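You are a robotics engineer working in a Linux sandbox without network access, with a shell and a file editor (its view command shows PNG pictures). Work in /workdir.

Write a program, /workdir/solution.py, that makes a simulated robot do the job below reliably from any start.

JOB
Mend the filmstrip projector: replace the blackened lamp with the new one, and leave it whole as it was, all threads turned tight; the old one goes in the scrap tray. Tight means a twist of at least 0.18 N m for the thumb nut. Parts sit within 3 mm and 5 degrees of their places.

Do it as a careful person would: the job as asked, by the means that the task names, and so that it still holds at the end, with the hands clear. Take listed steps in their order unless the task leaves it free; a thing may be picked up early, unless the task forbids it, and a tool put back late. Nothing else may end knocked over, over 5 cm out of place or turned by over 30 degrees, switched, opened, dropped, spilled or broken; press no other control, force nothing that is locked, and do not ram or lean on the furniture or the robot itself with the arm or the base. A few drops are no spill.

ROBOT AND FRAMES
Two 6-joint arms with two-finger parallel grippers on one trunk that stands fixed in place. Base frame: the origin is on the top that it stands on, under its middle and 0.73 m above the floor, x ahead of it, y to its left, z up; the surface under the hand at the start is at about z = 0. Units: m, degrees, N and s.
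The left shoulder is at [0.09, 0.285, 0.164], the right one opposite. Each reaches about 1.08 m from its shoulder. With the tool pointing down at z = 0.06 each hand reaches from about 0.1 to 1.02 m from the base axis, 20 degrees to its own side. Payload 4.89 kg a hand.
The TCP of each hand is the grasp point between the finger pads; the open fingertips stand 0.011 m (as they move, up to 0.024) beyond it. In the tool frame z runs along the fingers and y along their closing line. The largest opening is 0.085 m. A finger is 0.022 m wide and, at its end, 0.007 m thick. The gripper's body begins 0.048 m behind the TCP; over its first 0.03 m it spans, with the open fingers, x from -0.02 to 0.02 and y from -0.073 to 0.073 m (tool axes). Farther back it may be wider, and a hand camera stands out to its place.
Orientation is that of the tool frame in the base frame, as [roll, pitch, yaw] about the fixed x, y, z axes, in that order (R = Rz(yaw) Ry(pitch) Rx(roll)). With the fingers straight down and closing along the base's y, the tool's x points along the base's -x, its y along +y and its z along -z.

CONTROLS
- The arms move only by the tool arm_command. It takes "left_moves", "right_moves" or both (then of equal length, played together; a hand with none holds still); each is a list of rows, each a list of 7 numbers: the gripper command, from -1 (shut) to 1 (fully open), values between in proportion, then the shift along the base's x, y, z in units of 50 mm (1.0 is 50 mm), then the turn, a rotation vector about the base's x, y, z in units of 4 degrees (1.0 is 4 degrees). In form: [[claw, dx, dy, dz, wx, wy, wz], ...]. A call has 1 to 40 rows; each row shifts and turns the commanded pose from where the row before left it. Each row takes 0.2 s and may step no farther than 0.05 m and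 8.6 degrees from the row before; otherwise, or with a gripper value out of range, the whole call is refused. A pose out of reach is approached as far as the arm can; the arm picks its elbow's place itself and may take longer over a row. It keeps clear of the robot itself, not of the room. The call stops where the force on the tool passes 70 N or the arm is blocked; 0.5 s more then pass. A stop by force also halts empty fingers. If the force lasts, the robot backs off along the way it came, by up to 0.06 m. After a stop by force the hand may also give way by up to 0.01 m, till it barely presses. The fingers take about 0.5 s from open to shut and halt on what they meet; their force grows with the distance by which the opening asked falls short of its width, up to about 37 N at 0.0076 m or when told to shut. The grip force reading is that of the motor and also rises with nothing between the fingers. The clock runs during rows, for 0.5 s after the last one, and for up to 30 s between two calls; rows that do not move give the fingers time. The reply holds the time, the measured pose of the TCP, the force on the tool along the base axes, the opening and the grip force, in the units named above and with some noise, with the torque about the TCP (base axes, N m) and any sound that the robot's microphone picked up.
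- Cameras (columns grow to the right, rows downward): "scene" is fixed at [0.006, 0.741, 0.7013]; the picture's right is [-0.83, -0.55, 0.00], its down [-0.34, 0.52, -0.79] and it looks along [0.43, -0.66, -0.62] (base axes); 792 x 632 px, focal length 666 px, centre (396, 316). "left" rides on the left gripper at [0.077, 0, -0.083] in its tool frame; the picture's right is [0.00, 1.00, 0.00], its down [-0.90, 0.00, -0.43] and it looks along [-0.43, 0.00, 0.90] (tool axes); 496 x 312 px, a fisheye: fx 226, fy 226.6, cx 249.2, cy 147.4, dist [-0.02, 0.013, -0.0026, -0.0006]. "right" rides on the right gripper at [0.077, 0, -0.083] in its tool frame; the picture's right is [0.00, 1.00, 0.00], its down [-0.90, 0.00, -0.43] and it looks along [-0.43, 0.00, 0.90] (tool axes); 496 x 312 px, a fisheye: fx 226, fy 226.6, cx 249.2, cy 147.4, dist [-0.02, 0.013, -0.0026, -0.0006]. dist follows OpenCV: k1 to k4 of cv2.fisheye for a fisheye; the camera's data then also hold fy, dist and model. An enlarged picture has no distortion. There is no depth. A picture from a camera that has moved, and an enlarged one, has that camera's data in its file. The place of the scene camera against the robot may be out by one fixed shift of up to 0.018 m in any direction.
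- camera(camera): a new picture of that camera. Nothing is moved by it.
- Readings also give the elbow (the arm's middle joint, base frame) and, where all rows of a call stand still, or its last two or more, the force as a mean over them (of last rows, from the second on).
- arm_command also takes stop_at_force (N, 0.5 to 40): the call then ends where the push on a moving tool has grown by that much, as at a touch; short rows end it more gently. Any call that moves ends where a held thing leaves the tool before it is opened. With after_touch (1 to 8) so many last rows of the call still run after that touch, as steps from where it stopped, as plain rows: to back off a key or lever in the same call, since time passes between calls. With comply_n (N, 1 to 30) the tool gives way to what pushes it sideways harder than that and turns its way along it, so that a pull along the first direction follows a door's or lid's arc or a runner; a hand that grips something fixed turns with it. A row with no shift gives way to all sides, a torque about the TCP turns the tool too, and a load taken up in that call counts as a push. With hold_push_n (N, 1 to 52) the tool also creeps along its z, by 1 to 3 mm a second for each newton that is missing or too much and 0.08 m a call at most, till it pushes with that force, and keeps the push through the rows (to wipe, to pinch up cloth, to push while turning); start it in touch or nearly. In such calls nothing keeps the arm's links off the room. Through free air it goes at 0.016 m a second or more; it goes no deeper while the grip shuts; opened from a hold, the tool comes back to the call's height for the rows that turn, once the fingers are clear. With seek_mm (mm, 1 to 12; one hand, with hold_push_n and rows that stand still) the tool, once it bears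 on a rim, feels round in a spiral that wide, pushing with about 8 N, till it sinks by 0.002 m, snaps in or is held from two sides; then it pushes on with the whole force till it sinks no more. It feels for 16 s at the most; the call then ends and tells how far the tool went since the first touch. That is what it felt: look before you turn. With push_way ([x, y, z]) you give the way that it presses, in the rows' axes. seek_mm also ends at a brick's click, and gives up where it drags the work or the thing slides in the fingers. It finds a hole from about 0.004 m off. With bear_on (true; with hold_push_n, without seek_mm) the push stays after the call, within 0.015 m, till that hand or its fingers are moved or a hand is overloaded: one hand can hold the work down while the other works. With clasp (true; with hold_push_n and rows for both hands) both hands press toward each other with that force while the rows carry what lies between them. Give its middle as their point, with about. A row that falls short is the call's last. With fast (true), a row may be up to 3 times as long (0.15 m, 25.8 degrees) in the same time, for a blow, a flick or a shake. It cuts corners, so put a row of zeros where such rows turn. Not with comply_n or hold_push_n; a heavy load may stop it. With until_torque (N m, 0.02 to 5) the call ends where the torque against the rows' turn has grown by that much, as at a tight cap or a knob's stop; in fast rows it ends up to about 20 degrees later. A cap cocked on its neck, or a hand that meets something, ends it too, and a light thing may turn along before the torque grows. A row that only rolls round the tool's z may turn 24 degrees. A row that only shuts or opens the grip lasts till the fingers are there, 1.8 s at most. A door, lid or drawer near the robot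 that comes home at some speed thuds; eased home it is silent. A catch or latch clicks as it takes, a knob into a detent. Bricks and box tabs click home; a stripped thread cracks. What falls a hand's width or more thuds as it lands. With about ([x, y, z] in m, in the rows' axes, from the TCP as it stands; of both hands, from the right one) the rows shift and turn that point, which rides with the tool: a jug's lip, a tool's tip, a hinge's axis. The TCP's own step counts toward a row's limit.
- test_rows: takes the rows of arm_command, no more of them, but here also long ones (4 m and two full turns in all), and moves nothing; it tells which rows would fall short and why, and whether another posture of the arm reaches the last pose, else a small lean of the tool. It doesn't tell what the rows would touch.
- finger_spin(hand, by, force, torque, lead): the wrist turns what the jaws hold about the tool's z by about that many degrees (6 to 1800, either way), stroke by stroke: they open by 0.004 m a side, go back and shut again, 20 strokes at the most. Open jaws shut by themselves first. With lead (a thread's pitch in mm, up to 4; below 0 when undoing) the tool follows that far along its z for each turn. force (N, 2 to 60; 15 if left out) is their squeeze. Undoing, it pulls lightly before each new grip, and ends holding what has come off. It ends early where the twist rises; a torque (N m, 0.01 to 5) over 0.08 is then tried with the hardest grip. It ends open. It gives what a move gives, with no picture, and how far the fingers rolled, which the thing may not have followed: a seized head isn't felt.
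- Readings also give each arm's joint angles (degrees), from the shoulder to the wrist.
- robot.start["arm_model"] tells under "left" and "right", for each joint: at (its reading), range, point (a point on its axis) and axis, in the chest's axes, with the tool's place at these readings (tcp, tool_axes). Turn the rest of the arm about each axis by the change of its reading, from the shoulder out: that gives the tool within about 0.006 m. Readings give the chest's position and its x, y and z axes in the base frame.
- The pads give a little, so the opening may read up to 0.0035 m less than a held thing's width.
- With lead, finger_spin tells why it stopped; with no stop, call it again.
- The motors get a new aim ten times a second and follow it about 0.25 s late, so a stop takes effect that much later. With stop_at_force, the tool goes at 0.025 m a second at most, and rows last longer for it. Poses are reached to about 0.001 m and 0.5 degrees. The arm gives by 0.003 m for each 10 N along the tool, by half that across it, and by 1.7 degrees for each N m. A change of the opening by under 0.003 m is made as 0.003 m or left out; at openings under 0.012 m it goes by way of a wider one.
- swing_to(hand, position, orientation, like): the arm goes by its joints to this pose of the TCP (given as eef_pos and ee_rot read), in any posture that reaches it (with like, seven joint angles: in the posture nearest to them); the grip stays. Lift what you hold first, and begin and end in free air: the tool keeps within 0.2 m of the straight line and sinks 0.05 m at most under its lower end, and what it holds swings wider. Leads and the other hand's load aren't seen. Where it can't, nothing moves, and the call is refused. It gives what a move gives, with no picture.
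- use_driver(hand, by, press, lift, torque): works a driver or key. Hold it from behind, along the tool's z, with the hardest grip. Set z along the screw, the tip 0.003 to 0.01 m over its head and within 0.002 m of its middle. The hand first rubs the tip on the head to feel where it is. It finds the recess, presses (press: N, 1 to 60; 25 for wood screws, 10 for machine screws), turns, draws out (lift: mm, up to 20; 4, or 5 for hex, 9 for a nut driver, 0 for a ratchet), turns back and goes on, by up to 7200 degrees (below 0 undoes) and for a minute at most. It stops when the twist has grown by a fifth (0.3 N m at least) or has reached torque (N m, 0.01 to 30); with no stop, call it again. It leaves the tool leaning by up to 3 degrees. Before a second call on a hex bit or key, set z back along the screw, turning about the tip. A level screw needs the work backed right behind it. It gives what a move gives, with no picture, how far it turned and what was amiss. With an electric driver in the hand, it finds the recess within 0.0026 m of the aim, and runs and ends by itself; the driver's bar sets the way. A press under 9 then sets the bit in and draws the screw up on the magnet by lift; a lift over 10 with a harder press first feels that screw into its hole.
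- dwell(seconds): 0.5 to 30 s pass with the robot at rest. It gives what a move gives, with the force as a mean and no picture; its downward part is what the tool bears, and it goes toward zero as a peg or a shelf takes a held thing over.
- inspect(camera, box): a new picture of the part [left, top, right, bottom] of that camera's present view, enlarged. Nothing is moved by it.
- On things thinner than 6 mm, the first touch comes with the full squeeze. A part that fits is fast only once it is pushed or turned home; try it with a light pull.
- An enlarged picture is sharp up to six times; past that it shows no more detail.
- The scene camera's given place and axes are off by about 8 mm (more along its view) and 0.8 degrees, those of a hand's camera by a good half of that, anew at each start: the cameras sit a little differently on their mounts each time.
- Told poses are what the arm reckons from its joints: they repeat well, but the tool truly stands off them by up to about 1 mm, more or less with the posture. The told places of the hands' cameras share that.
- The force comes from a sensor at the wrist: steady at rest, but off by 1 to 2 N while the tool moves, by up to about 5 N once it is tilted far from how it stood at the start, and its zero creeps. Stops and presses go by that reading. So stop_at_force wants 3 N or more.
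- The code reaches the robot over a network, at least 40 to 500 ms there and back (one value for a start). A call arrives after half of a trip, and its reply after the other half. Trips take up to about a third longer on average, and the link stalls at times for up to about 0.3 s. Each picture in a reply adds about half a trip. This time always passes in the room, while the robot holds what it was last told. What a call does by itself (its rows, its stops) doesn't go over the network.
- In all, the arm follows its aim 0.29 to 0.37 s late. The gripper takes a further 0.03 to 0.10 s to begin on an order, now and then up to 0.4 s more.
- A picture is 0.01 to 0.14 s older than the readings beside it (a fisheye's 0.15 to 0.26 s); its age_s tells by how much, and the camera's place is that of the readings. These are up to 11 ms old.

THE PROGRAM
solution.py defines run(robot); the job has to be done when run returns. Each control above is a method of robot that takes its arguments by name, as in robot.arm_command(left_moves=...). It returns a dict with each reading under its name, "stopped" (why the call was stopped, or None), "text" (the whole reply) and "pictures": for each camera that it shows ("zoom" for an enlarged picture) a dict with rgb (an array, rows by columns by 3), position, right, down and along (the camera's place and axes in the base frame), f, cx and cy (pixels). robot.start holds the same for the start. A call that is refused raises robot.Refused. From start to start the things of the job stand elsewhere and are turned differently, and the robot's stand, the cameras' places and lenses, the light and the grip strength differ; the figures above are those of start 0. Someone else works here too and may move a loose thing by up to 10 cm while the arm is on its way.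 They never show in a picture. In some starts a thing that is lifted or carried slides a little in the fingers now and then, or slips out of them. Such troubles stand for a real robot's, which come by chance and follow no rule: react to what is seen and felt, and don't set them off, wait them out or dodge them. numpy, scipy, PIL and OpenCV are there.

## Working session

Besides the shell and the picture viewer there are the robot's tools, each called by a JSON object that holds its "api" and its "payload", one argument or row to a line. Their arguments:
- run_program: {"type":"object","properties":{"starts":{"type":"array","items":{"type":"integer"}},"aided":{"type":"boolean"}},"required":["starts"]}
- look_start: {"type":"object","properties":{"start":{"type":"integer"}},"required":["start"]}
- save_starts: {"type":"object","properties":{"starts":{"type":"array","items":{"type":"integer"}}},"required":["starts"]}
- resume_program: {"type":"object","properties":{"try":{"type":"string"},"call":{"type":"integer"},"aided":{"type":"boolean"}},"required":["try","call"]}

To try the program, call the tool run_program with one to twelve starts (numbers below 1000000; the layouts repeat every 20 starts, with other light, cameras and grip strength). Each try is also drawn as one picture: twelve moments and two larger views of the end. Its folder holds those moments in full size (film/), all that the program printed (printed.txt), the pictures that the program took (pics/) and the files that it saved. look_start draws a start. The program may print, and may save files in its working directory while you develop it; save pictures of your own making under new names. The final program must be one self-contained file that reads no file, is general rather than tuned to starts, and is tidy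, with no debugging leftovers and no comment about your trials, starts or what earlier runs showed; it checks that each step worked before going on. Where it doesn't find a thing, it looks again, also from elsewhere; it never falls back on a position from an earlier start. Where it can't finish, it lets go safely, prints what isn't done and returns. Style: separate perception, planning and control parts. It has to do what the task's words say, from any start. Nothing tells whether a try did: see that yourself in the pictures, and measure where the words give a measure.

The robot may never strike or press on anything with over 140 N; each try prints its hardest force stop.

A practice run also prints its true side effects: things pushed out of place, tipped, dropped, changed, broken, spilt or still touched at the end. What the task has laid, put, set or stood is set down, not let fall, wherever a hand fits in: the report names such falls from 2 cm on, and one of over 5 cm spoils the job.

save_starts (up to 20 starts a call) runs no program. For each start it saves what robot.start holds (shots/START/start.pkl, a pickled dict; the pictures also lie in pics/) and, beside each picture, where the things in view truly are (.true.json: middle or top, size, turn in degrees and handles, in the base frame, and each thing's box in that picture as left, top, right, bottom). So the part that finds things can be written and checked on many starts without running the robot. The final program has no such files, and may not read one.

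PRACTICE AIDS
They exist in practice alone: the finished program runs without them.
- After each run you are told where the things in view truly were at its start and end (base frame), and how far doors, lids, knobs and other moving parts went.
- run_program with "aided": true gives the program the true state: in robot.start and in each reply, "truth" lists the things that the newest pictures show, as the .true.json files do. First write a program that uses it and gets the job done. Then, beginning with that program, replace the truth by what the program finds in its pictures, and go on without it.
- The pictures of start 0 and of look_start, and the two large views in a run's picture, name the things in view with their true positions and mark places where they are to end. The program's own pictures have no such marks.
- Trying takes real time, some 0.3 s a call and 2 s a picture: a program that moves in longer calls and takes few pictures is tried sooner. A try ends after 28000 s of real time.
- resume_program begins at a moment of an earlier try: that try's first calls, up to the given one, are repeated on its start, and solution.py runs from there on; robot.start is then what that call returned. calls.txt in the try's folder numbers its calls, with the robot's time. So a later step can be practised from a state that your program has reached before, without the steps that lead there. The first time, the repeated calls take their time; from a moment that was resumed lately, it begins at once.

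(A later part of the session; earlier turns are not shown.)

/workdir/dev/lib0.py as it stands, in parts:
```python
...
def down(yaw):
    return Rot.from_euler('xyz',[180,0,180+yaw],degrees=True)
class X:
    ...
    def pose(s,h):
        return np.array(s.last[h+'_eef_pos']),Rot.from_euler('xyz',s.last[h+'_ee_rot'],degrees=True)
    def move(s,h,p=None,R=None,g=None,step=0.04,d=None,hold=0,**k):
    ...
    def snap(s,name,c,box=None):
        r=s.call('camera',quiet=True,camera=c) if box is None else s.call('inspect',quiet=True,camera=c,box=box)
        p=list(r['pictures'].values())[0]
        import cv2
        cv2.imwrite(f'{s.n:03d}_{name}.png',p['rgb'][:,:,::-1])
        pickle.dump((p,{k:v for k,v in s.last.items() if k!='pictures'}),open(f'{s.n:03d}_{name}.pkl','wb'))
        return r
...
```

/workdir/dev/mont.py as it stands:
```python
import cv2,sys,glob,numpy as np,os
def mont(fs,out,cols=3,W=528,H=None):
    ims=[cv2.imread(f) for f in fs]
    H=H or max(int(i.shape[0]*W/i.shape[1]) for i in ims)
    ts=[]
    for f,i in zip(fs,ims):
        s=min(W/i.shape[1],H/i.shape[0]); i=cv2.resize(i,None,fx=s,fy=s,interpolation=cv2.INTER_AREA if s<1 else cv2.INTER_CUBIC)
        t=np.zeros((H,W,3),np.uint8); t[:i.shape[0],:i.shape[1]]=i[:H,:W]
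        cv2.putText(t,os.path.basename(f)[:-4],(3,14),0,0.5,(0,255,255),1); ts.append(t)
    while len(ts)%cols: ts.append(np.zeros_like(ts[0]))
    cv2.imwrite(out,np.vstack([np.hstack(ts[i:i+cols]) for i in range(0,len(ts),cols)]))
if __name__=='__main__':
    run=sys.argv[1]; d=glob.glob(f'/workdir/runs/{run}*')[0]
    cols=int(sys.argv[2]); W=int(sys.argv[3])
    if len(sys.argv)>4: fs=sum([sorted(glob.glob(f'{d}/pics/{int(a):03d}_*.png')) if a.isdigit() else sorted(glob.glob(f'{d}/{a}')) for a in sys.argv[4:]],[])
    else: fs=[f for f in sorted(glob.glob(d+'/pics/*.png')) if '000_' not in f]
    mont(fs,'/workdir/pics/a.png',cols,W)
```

{"api": "resume_program", "payload": {
  "try": "006_start2",
  "call": 105,
  "aided": true
}}

```text
start 2: the program ran to its end; ended at 573 s after 28 calls; force stops 0; side effects: pj blown is still touched; picture: runs/007_start2/film.png
truly, at the start (base frame, m): filmstrip projector middle [0.33, 0.065, 0.075], turned -90.0 degrees; lamp hood middle [0.33, 0.12, 0.082], turned -90.0 degrees; new lamp middle [0.292, -0.143, 0.023], turned 153.0 degrees; thumb nut middle [0.288, 0.12, 0.141], turned -90.0 degrees; thumb nut middle [0.372, 0.12, 0.141], turned -90.0 degrees; scrap tray top [0.44, -0.173, 0.004], turned -61.0 degrees; projector leaflet middle [0.576, 0.149, 0.133], turned -98.0 degrees; scrap tray middle [0.44, -0.173, 0.011], turned -61.0 degrees; lamp holder middle [0.294, -0.185, 0.011], turned -113.0 degrees
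truly, at the end (base frame, m): filmstrip projector middle [0.33, 0.065, 0.075], turned -90.0 degrees; lamp chimney middle [0.171, 0.02, 0.038], turned -90.0 degrees; brass clamp bar middle [0.19, 0.12, 0.009], turned -90.0 degrees; lamp hood middle [0.361, 0.3, 0.052], turned -90.0 degrees; new lamp middle [0.292, -0.143, 0.023], turned 153.0 degrees; thumb nut middle [0.252, 0.071, 0.007], turned 86.0 degrees; thumb nut middle [0.2, 0.31, 0.007], turned -140.0 degrees; blackened lamp middle [0.331, 0.12, 0.091], turned -90.0 degrees; scrap tray top [0.44, -0.173, 0.004], turned -61.0 degrees; projector leaflet middle [0.576, 0.149, 0.133], turned -98.0 degrees; lamp holder middle [0.294, -0.185, 0.011], turned -113.0 degrees; scrap tray middle [0.44, -0.173, 0.011], turned -61.0 degrees
7, 0.12, 0.1008] [-179.7, -0.3, -179.9] F [-5.0, -1.0, 7.7] T [0.04, 0.18, 0.0] w 0.0247 35.3 pics []
12 arm_command t 553.5 left [0.3295, 0.1197, 0.1] [-179.9, -0.1, -179.9] F [-7.8, 2.5, 12.0] T [0.07, 0.11, -0.01] w 0.0247 35.4 pics []
     None ['heard: snap']
13 arm_command t 554.9 left [0.3295, 0.1197, 0.1] [-179.9, -0.1, -179.9] F [-8.8, 4.0, 17.9] T [0.05, 0.16, 0.03] w 0.0247 35.1 pics []
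14 arm_command t 556.2 left [0.3295, 0.1197, 0.1] [-179.9, -0.1, -179.9] F [-8.3, 3.7, 19.2] T [0.12, 0.31, 0.0] w 0.0247 36.0 pics []
   T {'name': 'blackened lamp', 'centre': [0.33, 0.12, 0.073], 'size': [0.025, 0.025, 0.062], 'yaw': -90.0, 'tilt': 0, 'foot_top_z': [0.042, 0.104]}
16 arm_command t 557.7 left [0.3295, 0.1197, 0.1] [-179.9, -0.1, -179.9] F [-7.1, 3.2, 14.5] T [0.02, 0.22, 0.02] w 0.0247 35.9 pics []
17 arm_command t 559.1 left [0.3295, 0.1197, 0.1] [-179.8, -0.1, -179.9] F [-5.3, 1.7, 8.5] T [0.11, 0.25, 0.02] w 0.0247 35.7 pics []
18 arm_command t 560.4 left [0.3295, 0.1198, 0.1] [-179.9, -0.1, -179.9] F [-4.2, 1.0, 2.5] T [0.04, 0.21, 0.0] w 0.0247 35.6 pics []
19 arm_command t 561.8 left [0.3295, 0.1198, 0.1] [-179.8, -0.2, -179.9] F [-3.3, 0.5, -2.2] T [0.02, 0.11, 0.01] w 0.0247 36.2 pics []
20 arm_command t 563.1 left [0.3295, 0.1198, 0.1] [-179.8, -0.2, -179.9] F [-2.3, 0.0, -8.2] T [-0.03, 0.07, 0.01] w 0.0247 36.1 pics []
21 arm_command t 564.4 left [0.33, 0.1199, 0.105] [-179.7, -0.3, -179.9] F [-3.3, -1.2, -1.1] T [0.06, 0.23, 0.0] w 0.0247 35.8 pics []
     None ['heard: pop']
22 arm_command t 565.8 left [0.3299, 0.1194, 0.1069] [-179.9, -0.1, -179.9] F [-2.2, 0.6, -0.3] T [0.16, 0.23, 0.0] w 0.0247 36.0 pics []
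23 arm_command t 567.1 left [0.3302, 0.12, 0.1085] [-179.7, -0.2, -179.9] F [-3.2, -0.4, -1.0] T [0.01, 0.23, -0.01] w 0.0247 36.0 pics []
24 arm_command t 568.4 left [0.3302, 0.1199, 0.1117] [-179.7, 0.1, -179.9] F [-0.3, -0.4, -0.2] T [0.03, -0.04, 0.0] w 0.0247 35.6 pics []
25 arm_command t 569.8 left [0.3302, 0.1199, 0.1137] [-179.8, 0.1, -179.9] F [0.0, -0.3, 0.1] T [0.03, 0.0, 0.01] w 0.0247 36.3 pics []
26 arm_command t 571.1 left [0.3302, 0.1199, 0.1155] [-179.8, 0.1, -179.9] F [0.0, -0.3, 0.2] T [0.03, 0.0, 0.0] w 0.0247 35.7 pics []
27 arm_command t 572.5 left [0.3302, 0.1198, 0.1177] [-179.7, 0.1, -179.9] F [-0.3, -0.5, -0.1] T [0.06, -0.04, 0.01] w 0.0247 35.4 pics []
   T {'name': 'blackened lamp', 'centre': [0.331, 0.12, 0.091], 'size': [0.025, 0.025, 0.062], 'yaw': -90.0, 'tilt': 1, 'foot_top_z': [0.06, 0.122]}
```

```bash
cd /workdir
cat > dev/e6.py <<'EOF'
def boxat(x,h,P,half):
    p,R=x.pose(h)
    c=R.inv().apply(np.array(P)-p)-np.array([0.077,0,-0.083])
    v=np.array([c[1],c@[-0.9025,0,-0.4307],c@[-0.4307,0,0.9025]])
    r=np.hypot(v[0],v[1]); th=np.arctan2(r,v[2])
    u=249+226*th*v[0]/max(r,1e-9); w=147+226*th*v[1]/max(r,1e-9)
    s=max(42,226*half/np.linalg.norm(v))
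    u=np.clip(u,s,496-s); w=np.clip(w,s,312-s)
    return [int(u-s),int(w-s),int(u+s),int(w+s)]
def look(yaw,pitch): return down(yaw)*Rot.from_euler('y',pitch,degrees=True)
def run(robot):
    x=X(robot); h='left'
    x.move('right',d=[0,0,0.42-x.pose('right')[0][2]])
    x.move('right',[0.45,-0.5,0.42])
    x.move(h,d=[0,0,0.42-x.pose(h)[0][2]])
    x.move(h,[0.33,0.02,0.36],look(0,20))
    r=x.snap('over',h)
    T={t['name']:t for t in r['truth'] if 'centre' in t}
    x.snap('overz',h,[130,10,370,250])
    for yaw,z,pit in((0,0.22,0),(-110,0.22,0),(110,0.22,0),(0,0.30,15)):
        x.move(h,[0.33,0.12,z],look(yaw,pit),hold=1)
        x.snap('cal',h,boxat(x,h,[0.33,0.11,0.134],0.075))
    L=T['new lamp']['centre']
    x.move(h,[L[0],L[1],0.22],look(0,15),hold=1)
    x.snap('lampw',h,boxat(x,h,L,0.13))
    for yaw in(0,90):
        x.move(h,[L[0],L[1],0.12],look(yaw,0),hold=1)
        x.snap('lamp',h,boxat(x,h,L,0.06))
EOF
cat dev/lib0.py dev/e6.py > solution.py
```

```text
(no output)
```

{"api": "run_program", "payload": {
  "starts": [0],
  "aided": true
}}

```text
start 0: the program ran to its end; ended at 27 s after 20 calls; force stops 0; side effects: none; picture: runs/008_start0/film.png
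truly, at the start (base frame, m): filmstrip projector middle [0.33, 0.065, 0.075], turned -90.0 degrees; lamp hood middle [0.33, 0.12, 0.082], turned -90.0 degrees; new lamp middle [0.183, -0.203, 0.013], turned 166.0 degrees; thumb nut middle [0.288, 0.12, 0.141], turned -90.0 degrees; thumb nut middle [0.372, 0.12, 0.141], turned -90.0 degrees; scrap tray top [0.42, -0.152, 0.004], turned -117.0 degrees; projector leaflet middle [0.556, 0.167, 0.133], turned -94.0 degrees; scrap tray middle [0.42, -0.152, 0.011], turned -117.0 degrees; lamp holder middle [0.268, -0.16, 0.011], turned -83.0 degrees
truly, at the end (base frame, m): filmstrip projector middle [0.33, 0.065, 0.075], turned -90.0 degrees; lamp hood middle [0.33, 0.12, 0.082], turned -90.0 degrees; new lamp middle [0.183, -0.203, 0.013], turned 166.0 degrees; thumb nut middle [0.288, 0.12, 0.141], turned -90.0 degrees; thumb nut middle [0.372, 0.12, 0.141], turned -90.0 degrees; scrap tray top [0.42, -0.152, 0.004], turned -117.0 degrees; projector leaflet middle [0.556, 0.167, 0.133], turned -94.0 degrees; lamp holder middle [0.268, -0.16, 0.011], turned -83.0 degrees; scrap tray middle [0.42, -0.152, 0.011], turned -117.0 degrees; yellow shirt middle [0.317, -0.379, 0.024], its own corners (two of the hem, then the upper outer ends) [[0.221, -0.366, 0.005], [0.403, -0.291, 0.003], [0.36, -0.354, 0.008], [0.323, -0.434, 0.003]], the middle of its top edge [0.293, -0.313, 0.001], 20% lying open
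1 arm_command t 1.0 right [0.4555, -0.1333, 0.4203] [-180.0, 0.1, -180.0] F [-0.3, 0.0, -0.4] T [0.0, -0.06, -0.03] w 0.0853 0.1 pics []
2 arm_command t 3.9 right [0.4494, -0.5008, 0.4198] [179.8, 0.1, -180.0] F [-0.5, -0.2, -0.6] T [0.01, -0.07, 0.01] w 0.0853 0.1 pics []
3 arm_command t 5.5 left [0.6427, 0.4115, 0.42] [-180.0, 0.0, 180.0] F [0.5, 0.0, -0.5] T [0.01, 0.1, -0.05] w 0.0853 0.2 pics []
4 arm_command t 9.2 left [0.3293, 0.0208, 0.3603] [179.7, -19.8, 180.0] F [0.3, -0.1, -1.7] T [0.01, 0.17, -0.01] w 0.0853 0.1 pics []
7 arm_command t 12.1 left [0.3296, 0.1193, 0.2202] [-179.7, -0.4, 179.8] F [0.0, 0.2, -0.1] T [-0.03, -0.01, -0.01] w 0.0853 0.1 pics []
9 arm_command t 16.5 left [0.3294, 0.1193, 0.2198] [180.0, 0.3, 70.3] F [0.4, -0.1, -0.4] T [0.01, 0.07, -0.02] w 0.0853 0.0 pics []
11 arm_command t 20.5 left [0.329, 0.1186, 0.2199] [-180.0, 0.0, -24.2] F [0.9, 0.5, 0.1] T [-0.07, 0.14, -0.03] w 0.0853 0.0 pics []
     None ['left hand out of reach, approached as far as the arm can: row 13 (row 13: joint 6 at its end (1 is at the shoulder); short by 0.001 m and 7.0 degrees)']
13 arm_command t 22.0 left [0.329, 0.1172, 0.2197] [-180.0, 0.0, -24.6] F [0.3, 0.2, -0.1] T [-0.06, 0.03, -0.04] w 0.0853 0.1 pics []
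     None ['left hand out of reach, approached as far as the arm can: row 1 (row 1: joint 6 at its end (1 is at the shoulder); short by 0.004 m and 8.0 degrees)']
15 arm_command t 23.5 left [0.3274, 0.1143, 0.2199] [-179.5, -0.2, -25.1] F [0.4, 0.8, -0.4] T [-0.12, 0.04, -0.03] w 0.0853 0.2 pics []
     None ['left hand out of reach, approached as far as the arm can: row 1 (row 1: joint 6 at its end (1 is at the shoulder); short by 0.014 m and 7.0 degrees)']
17 arm_command t 25.2 left [0.3253, 0.1117, 0.2197] [-179.5, -0.2, -25.6] F [0.3, 0.7, -0.4] T [-0.12, 0.06, -0.02] w 0.0853 0.1 pics []
     None ['left hand out of reach, approached as far as the arm can: row 1 (row 1: joint 6 at its end (1 is at the shoulder); short by 0.015 m and 7.0 degrees)']
19 arm_command t 26.8 left [0.312, 0.0825, 0.2114] [-179.0, -0.5, -30.4] F [0.5, 0.4, -0.4] T [-0.04, 0.1, -0.01] w 0.0853 0.1 pics []
     None ['left hand out of reach, approached as far as the arm can: row 1 (row 1: joint 6 at its end (1 is at the shoulder); short by 0.008 m and 2.0 degrees)']
```

```bash
cd /workdir; ls runs; python3 dev/mont.py 008 4 400 '0*.png'
```

```text
002_start2
003_start2
004_start2
005_start2
006_start2
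007_start2
008_start0
```

View /workdir/pics/a.png

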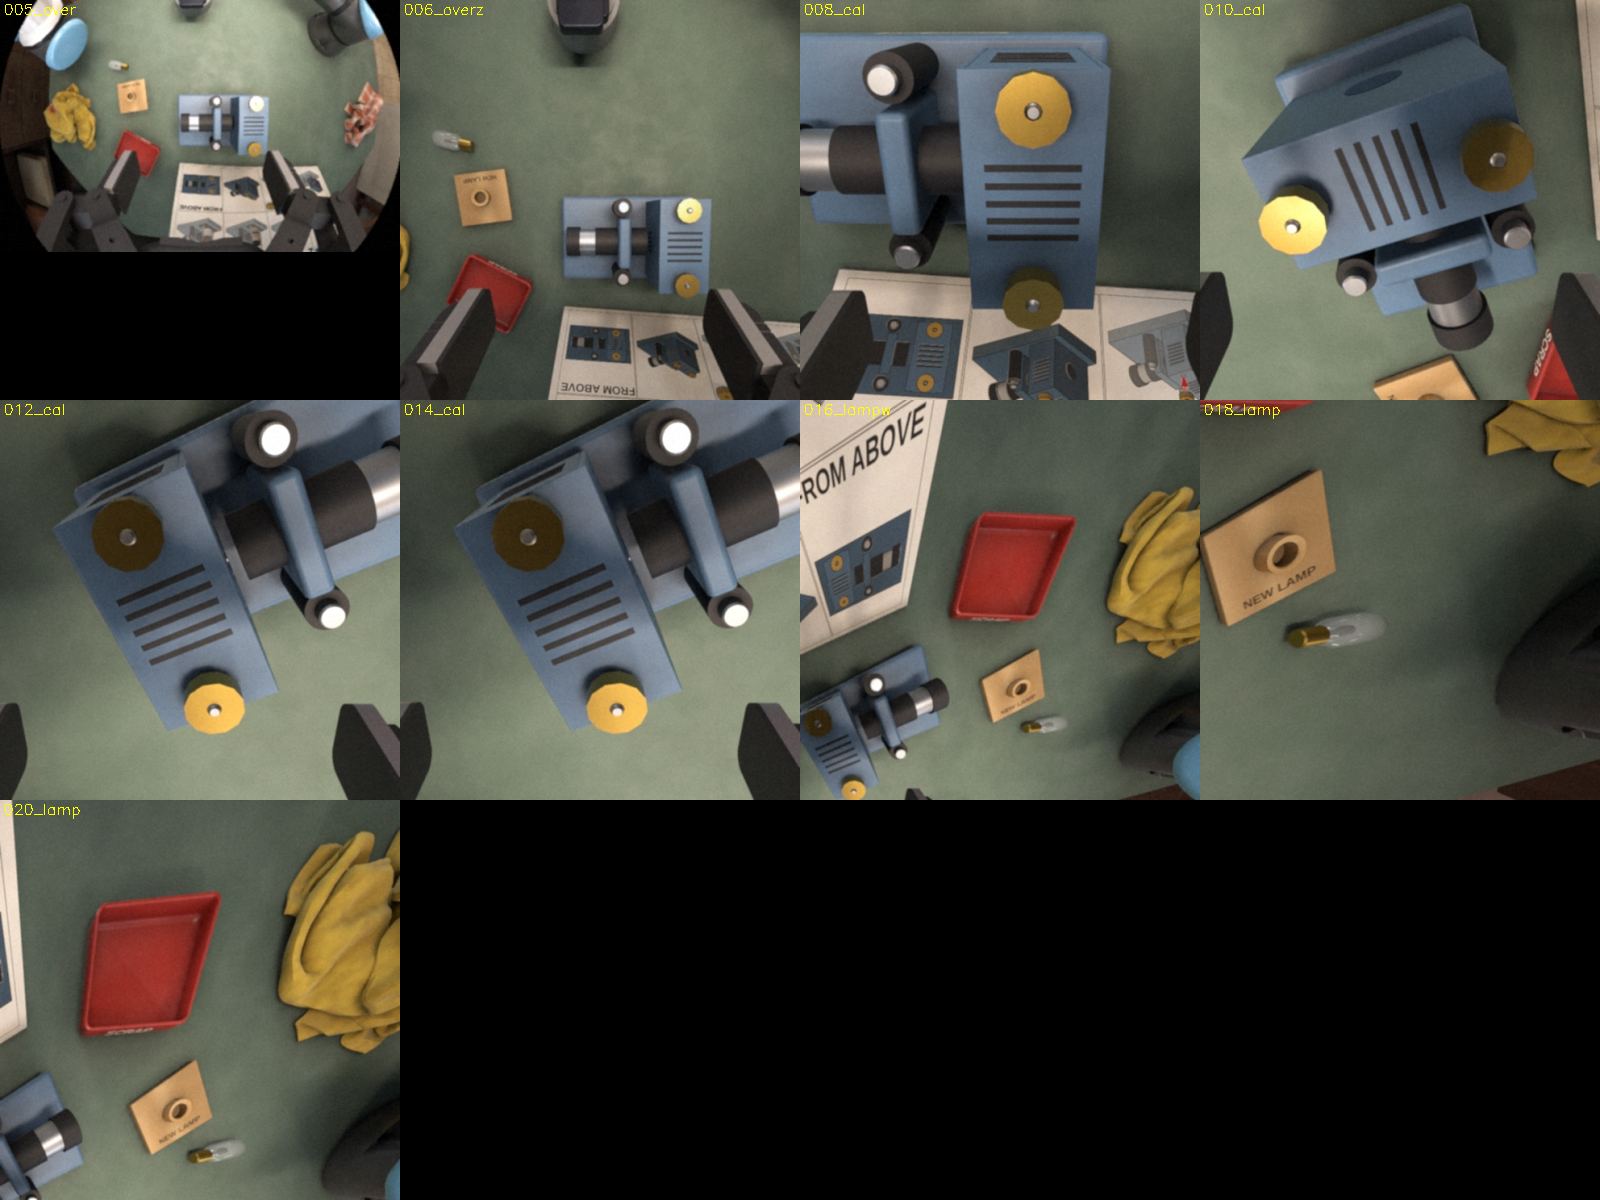

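```bash
mkdir -p /workdir/src && cd /workdir && cat > dev/lib1.py <<'EOF'
import numpy as np, pickle, time, cv2
from scipy.spatial.transform import Rotation
np.set_printoptions(precision=4, suppress=True, linewidth=200)
def pose(p=(0,0,0), R=None):
    T=np.eye(4); T[:3,3]=p
    if R is not None: T[:3,:3]=R
    return T
def rot(v): return cv2.Rodrigues(np.radians(np.asarray(v,float)))[0]
def rotvec(R): return Rotation.from_matrix(R).as_rotvec(degrees=True)
def rz(a): return rot([0,0,a])
def ry(a): return rot([0,a,0])
def rx(a): return rot([a,0,0])
DOWN=np.diag([-1.,1,-1])
def down(yaw=0,pitch=0,roll=0): return rz(yaw)@DOWN@ry(pitch)@rx(roll)
class Chain:
    def __init__(s,start,hand):
        m=start['arm_model'][hand]
        s.used=[i for i,a in enumerate(m['axis']) if np.linalg.norm(a)>0.5]
        ch=np.array(start['chest position'])
        s.points=np.array(m['point'])[s.used]+ch
        ax=np.array(m['axis'])[s.used]; s.axes=ax/np.linalg.norm(ax,axis=1)[:,None]
        s.rest=np.array(m['at'])[s.used]; s.limits=np.array(m['range'])[s.used]
        s.tool=pose(np.array(m['tcp'])+ch,Rotation.from_matrix(np.array(m['tool_axes']).T).as_matrix())
    def forward(s,q):
        T=np.eye(4); P=[];A=[]
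        for p,a,d in zip(s.points,s.axes,q-s.rest):
            P.append(T[:3,:3]@p+T[:3,3]); A.append(T[:3,:3]@a)
            R=rot(a*d); T=T@pose(p-R@p,R)
        return T@s.tool,np.array(P),np.array(A)
    def solve(s,T,q):
        for _ in range(12):
            C,P,A=s.forward(q)
            e=np.r_[T[:3,3]-C[:3,3],cv2.Rodrigues(T[:3,:3]@C[:3,:3].T)[0].ravel()]
            if np.abs(e).max()<2e-4: return q if np.all((q>s.limits[:,0]+3)&(q<s.limits[:,1]-3)) else None
            J=np.c_[np.cross(A,C[:3,3]-P),A].T
            q=q+np.degrees(np.clip(np.linalg.solve(J.T@J+1e-6*np.eye(6),J.T@e),-.5,.5))
        return None
    def follow(s,path,q):
        for T in path:
            q=s.solve(T,q)
            if q is None: return None
        return q
def paths(A,B,step=0.04):
    za,zb=A[:3,2],B[:3,2]; n=np.cross(za,zb); sn=np.linalg.norm(n)
    swing=n/max(sn,1e-12)*np.degrees(np.arctan2(sn,za@zb))
    M=(rot(swing)@A[:3,:3]).T@B[:3,:3]; tw=np.degrees(np.arctan2(M[1,0],M[0,0]))
    d=B[:3,3]-A[:3,3]
    for t in (tw,tw-np.copysign(360,tw)):
        k=max(1,int(np.ceil(max(np.linalg.norm(d)/step,np.hypot(np.linalg.norm(swing),t)/8))))
        yield [pose(A[:3,3]+d*u,rot(swing*u)@A[:3,:3]@rz(t*u)) for u in np.arange(1,k+1)/k]
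class X:
    def __init__(s, robot):
        s.r=robot; s.last=dict(robot.start); s.grip={h:(1.0 if robot.start[h+'_grip_width']>0.08 else -1.0 if robot.start[h+'_finger_force']>10 else robot.start[h+'_grip_width']/0.0425-1) for h in('left','right')}; s.n=0
        st=robot.start
        if 'arm_model' not in st: st=MODEL
        s.ch={h:Chain(st,h) for h in('left','right')}
    def call(s,name,quiet=False,**k):
        r=getattr(s.r,name)(**k); s.n+=1
        s.last.update(r)
        if not quiet:
            hs=[h for h in('left','right') if h+'_moves' in k or k.get('hand')==h] or ['left']
            extra=[l[:200] for l in r['text'].split('\n') if not l.startswith(('left_','right_','chest','time:','left joints allow','right joints allow'))]
            for h in hs:
                if h+'_eef_pos' in r: print(s.n,name[:6],r.get('time'),h[0],r[h+'_eef_pos'],r[h+'_ee_rot'],'F',r[h+'_contact_force'],'T',r[h+'_torque'],'w',r[h+'_grip_width'],r[h+'_finger_force'],*extra)
        return r
    def pose(s,h): return pose(s.last[h+'_eef_pos'],Rotation.from_euler('xyz',s.last[h+'_ee_rot'],degrees=True).as_matrix())
    def q(s,h): return np.array(s.last[h+'_joint angles'])[s.ch[h].used]
    def rows(s,h,A,path):
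        out=[]
        for B in path:
            out.append([s.grip[h],*map(float,(B[:3,3]-A[:3,3])/0.05),*map(float,rotvec(B[:3,:3]@A[:3,:3].T)/4)]); A=B
        return out
    def move(s,h,p=None,R=None,g=None,step=0.04,d=None,hold=0,fine=0,**k):
        A=s.pose(h); B=A.copy()
        if g is not None: s.grip[h]=float(np.clip(g/0.0425-1,-1,1))
        if p is not None: B[:3,3]=p
        if d is not None: B[:3,3]+=d
        if R is not None: B[:3,:3]=R
        for path in paths(A,B,step):
            if s.ch[h].follow(path,s.q(h)) is not None: break
        else: raise RuntimeError('no path %s'%B)
        rows=s.rows(h,A,path)+[[s.grip[h],0,0,0,0,0,0]]*hold
        for i in range(0,len(rows),40): r=s.call('arm_command',**{h+'_moves':rows[i:i+40]},**k)
        if 'out of reach' in r['text']: raise RuntimeError('short')
        for i in range(fine): r=s.move(h,B[:3,3],B[:3,:3],hold=1)
        return r
    def jaw(s,h,w,n=1):
        s.grip[h]=float(np.clip(w/0.085*2-1,-1,1))
        return s.call('arm_command',**{h+'_moves':[[s.grip[h],0,0,0,0,0,0]]*n})
    def snap(s,name,c,box=None):
        r=s.call('camera',quiet=True,camera=c) if box is None else s.call('inspect',quiet=True,camera=c,box=box)
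        p=list(r['pictures'].values())[0]
        cv2.imwrite(f'{s.n:03d}_{name}.png',p['rgb'][:,:,::-1])
        pickle.dump((p,{k:v for k,v in s.last.items() if k!='pictures'}),open(f'{s.n:03d}_{name}.pkl','wb'))
        return r
    def tr(s,r,*names):
        for t in r.get('truth',[]):
            if 'centre' in t and (not names or any(n in t['name'] for n in names)): print('   T',t['name'],t['centre'],t.get('yaw'),t.get('tilt'))
    def boxat(x,h,P,half):
        T=x.pose(h)
        c=T[:3,:3].T@(np.array(P)-T[:3,3])-np.array([0.077,0,-0.083])
        v=np.array([c[1],c@[-0.9025,0,-0.4307],c@[-0.4307,0,0.9025]])
        r=np.hypot(v[0],v[1]); th=np.arctan2(r,v[2])
        u=249+226*th*v[0]/max(r,1e-9); w=147+226*th*v[1]/max(r,1e-9)
        s=min(150,max(42,226*half/np.linalg.norm(v)))
        u=np.clip(u,s,496-s); w=np.clip(w,s,312-s)
        return [int(u-s),int(w-s),int(u+s),int(w+s)]
    def zoom(x,name,h,P,half): return x.snap(name,h,x.boxat(h,P,half))
    def scene(x,name,P,half):
        c=x.r.start['pictures'].get('scene') if 'pictures' in x.r.start else None
        if c is None:
            if not hasattr(x,'sc'): x.sc=x.call('camera',quiet=True,camera='scene')['pictures']['scene']
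            c=x.sc
        d=np.array(P)-c['position']; z=d@c['along']; u=c['cx']+c['f']*(d@c['right'])/z; v=c['cy']+c['f']*(d@c['down'])/z; k=c['f']*half/z
        return x.snap(name,'scene',[int(max(0,u-k*1.25)),int(max(0,v-k)),int(min(792,u+k*1.25)),int(min(632,v+k))])
EOF
python3 - <<'EOF'
import pickle
s=pickle.load(open('/workdir/shots/0/start.pkl','rb'))
open('/workdir/dev/lib1.py','a').write('MODEL='+repr({'arm_model':s['arm_model'],'chest position':s['chest position']})+'\n')
EOF
cat > dev/e6.py <<'EOF'
def run(robot):
    x=X(robot); h='left'
    x.move('right',d=[0,0,0.42-x.pose('right')[2,3]])
    x.move('right',[0.45,-0.55,0.42])
    x.move(h,d=[0,0,0.42-x.pose(h)[2,3]])
    x.move(h,[0.37,0.0,0.36],down(0,20))
    r=x.snap('over',h)
    T={t['name']:t for t in r['truth'] if 'centre' in t}
    x.snap('overz',h,[100,0,400,220])
    for yaw,z,pit in((0,0.22,0),(-110,0.22,0),(110,0.22,0),(0,0.30,15)):
        x.move(h,[0.33,0.12,z],down(yaw,pit),hold=1)
        x.zoom('cal',h,[0.33,0.11,0.134],0.075)
    L=T['new lamp']['centre']
    x.move(h,[L[0],L[1],0.22],down(0,15),hold=1)
    x.zoom('lampw',h,L,0.13)
    for yaw in(0,-90):
        x.move(h,[L[0],L[1],0.12],down(yaw,0),hold=1,fine=yaw==0)
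        x.zoom('lamp',h,L,0.06)
EOF
cat dev/lib1.py dev/e6.py > solution.py
python3 - <<'EOF'
import sys; sys.path.insert(0,'/workdir/dev')
from lib1 import *
c=Chain(MODEL,'left')
print(c.points,c.forward(c.rest)[0])
q=c.rest; A=c.forward(q)[0]
B=pose([0.33,0.12,0.25],down(0)); q=c.follow(next(paths(A,B)),q); print(q); A=B
for pit in (45,60,70,80,90):
    # camera on top, hand at +y
    R=down(90)@ry(-pit)
    B=pose([0.33,0.12,0.085],R)
    for p in paths(A,B):
        q2=c.follow(p,q)
        if q2 is not None: print(pit,R[:,2],R[:,0],q2.round(0)); print(c.forward(q2)[1].round(3).tolist()); break
    else: print(pit,'none')
EOF
```

```text
[[0.06   0.4201 0.1641]
 [0.0898 0.2854 0.1641]
 [0.135  0.4295 0.5824]
 [0.5177 0.5142 0.5781]
 [0.5451 0.3902 0.5781]
 [0.6427 0.4118 0.478 ]] [[-1.     -0.0003 -0.0007  0.6426]
 [-0.0003  1.     -0.      0.4118]
 [ 0.0007  0.     -1.      0.336 ]
 [ 0.      0.      0.      1.    ]]
[ 28.6327 -13.875  116.3535 102.4778  90.001   28.6355]
45 [ 0.      0.7071 -0.7071] [-0.     -0.7071 -0.7071] [ 46.  20. 110.  94. 119. 146.]
[[0.06, 0.42, 0.164], [-0.039, 0.324, 0.164], [0.154, 0.312, 0.564], [0.365, 0.096, 0.314], [0.273, 0.007, 0.315], [0.33, 0.02, 0.185]]
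60 [ 0.     0.866 -0.5  ] [-0.    -0.5   -0.866] [ 49.  28. 102.  78. 125. 156.]
[[0.06, 0.42, 0.164], [-0.044, 0.329, 0.164], [0.187, 0.265, 0.539], [0.385, 0.04, 0.285], [0.29, -0.044, 0.285], [0.33, -0.003, 0.156]]
70 [ 0.      0.9397 -0.342 ] [-0.     -0.342  -0.9397] [ 50.  34.  97.  67. 127. 164.]
[[0.06, 0.42, 0.164], [-0.045, 0.331, 0.164], [0.209, 0.233, 0.516], [0.399, 0.007, 0.258], [0.302, -0.075, 0.258], [0.33, -0.013, 0.134]]
80 [ 0.      0.9848 -0.1736] [-0.     -0.1736 -0.9848] [ 51.  40.  92.  55. 129. 172.]
[[0.06, 0.42, 0.164], [-0.046, 0.332, 0.164], [0.229, 0.203, 0.488], [0.414, -0.02, 0.225], [0.316, -0.101, 0.225], [0.33, -0.02, 0.11]]
90 none
```

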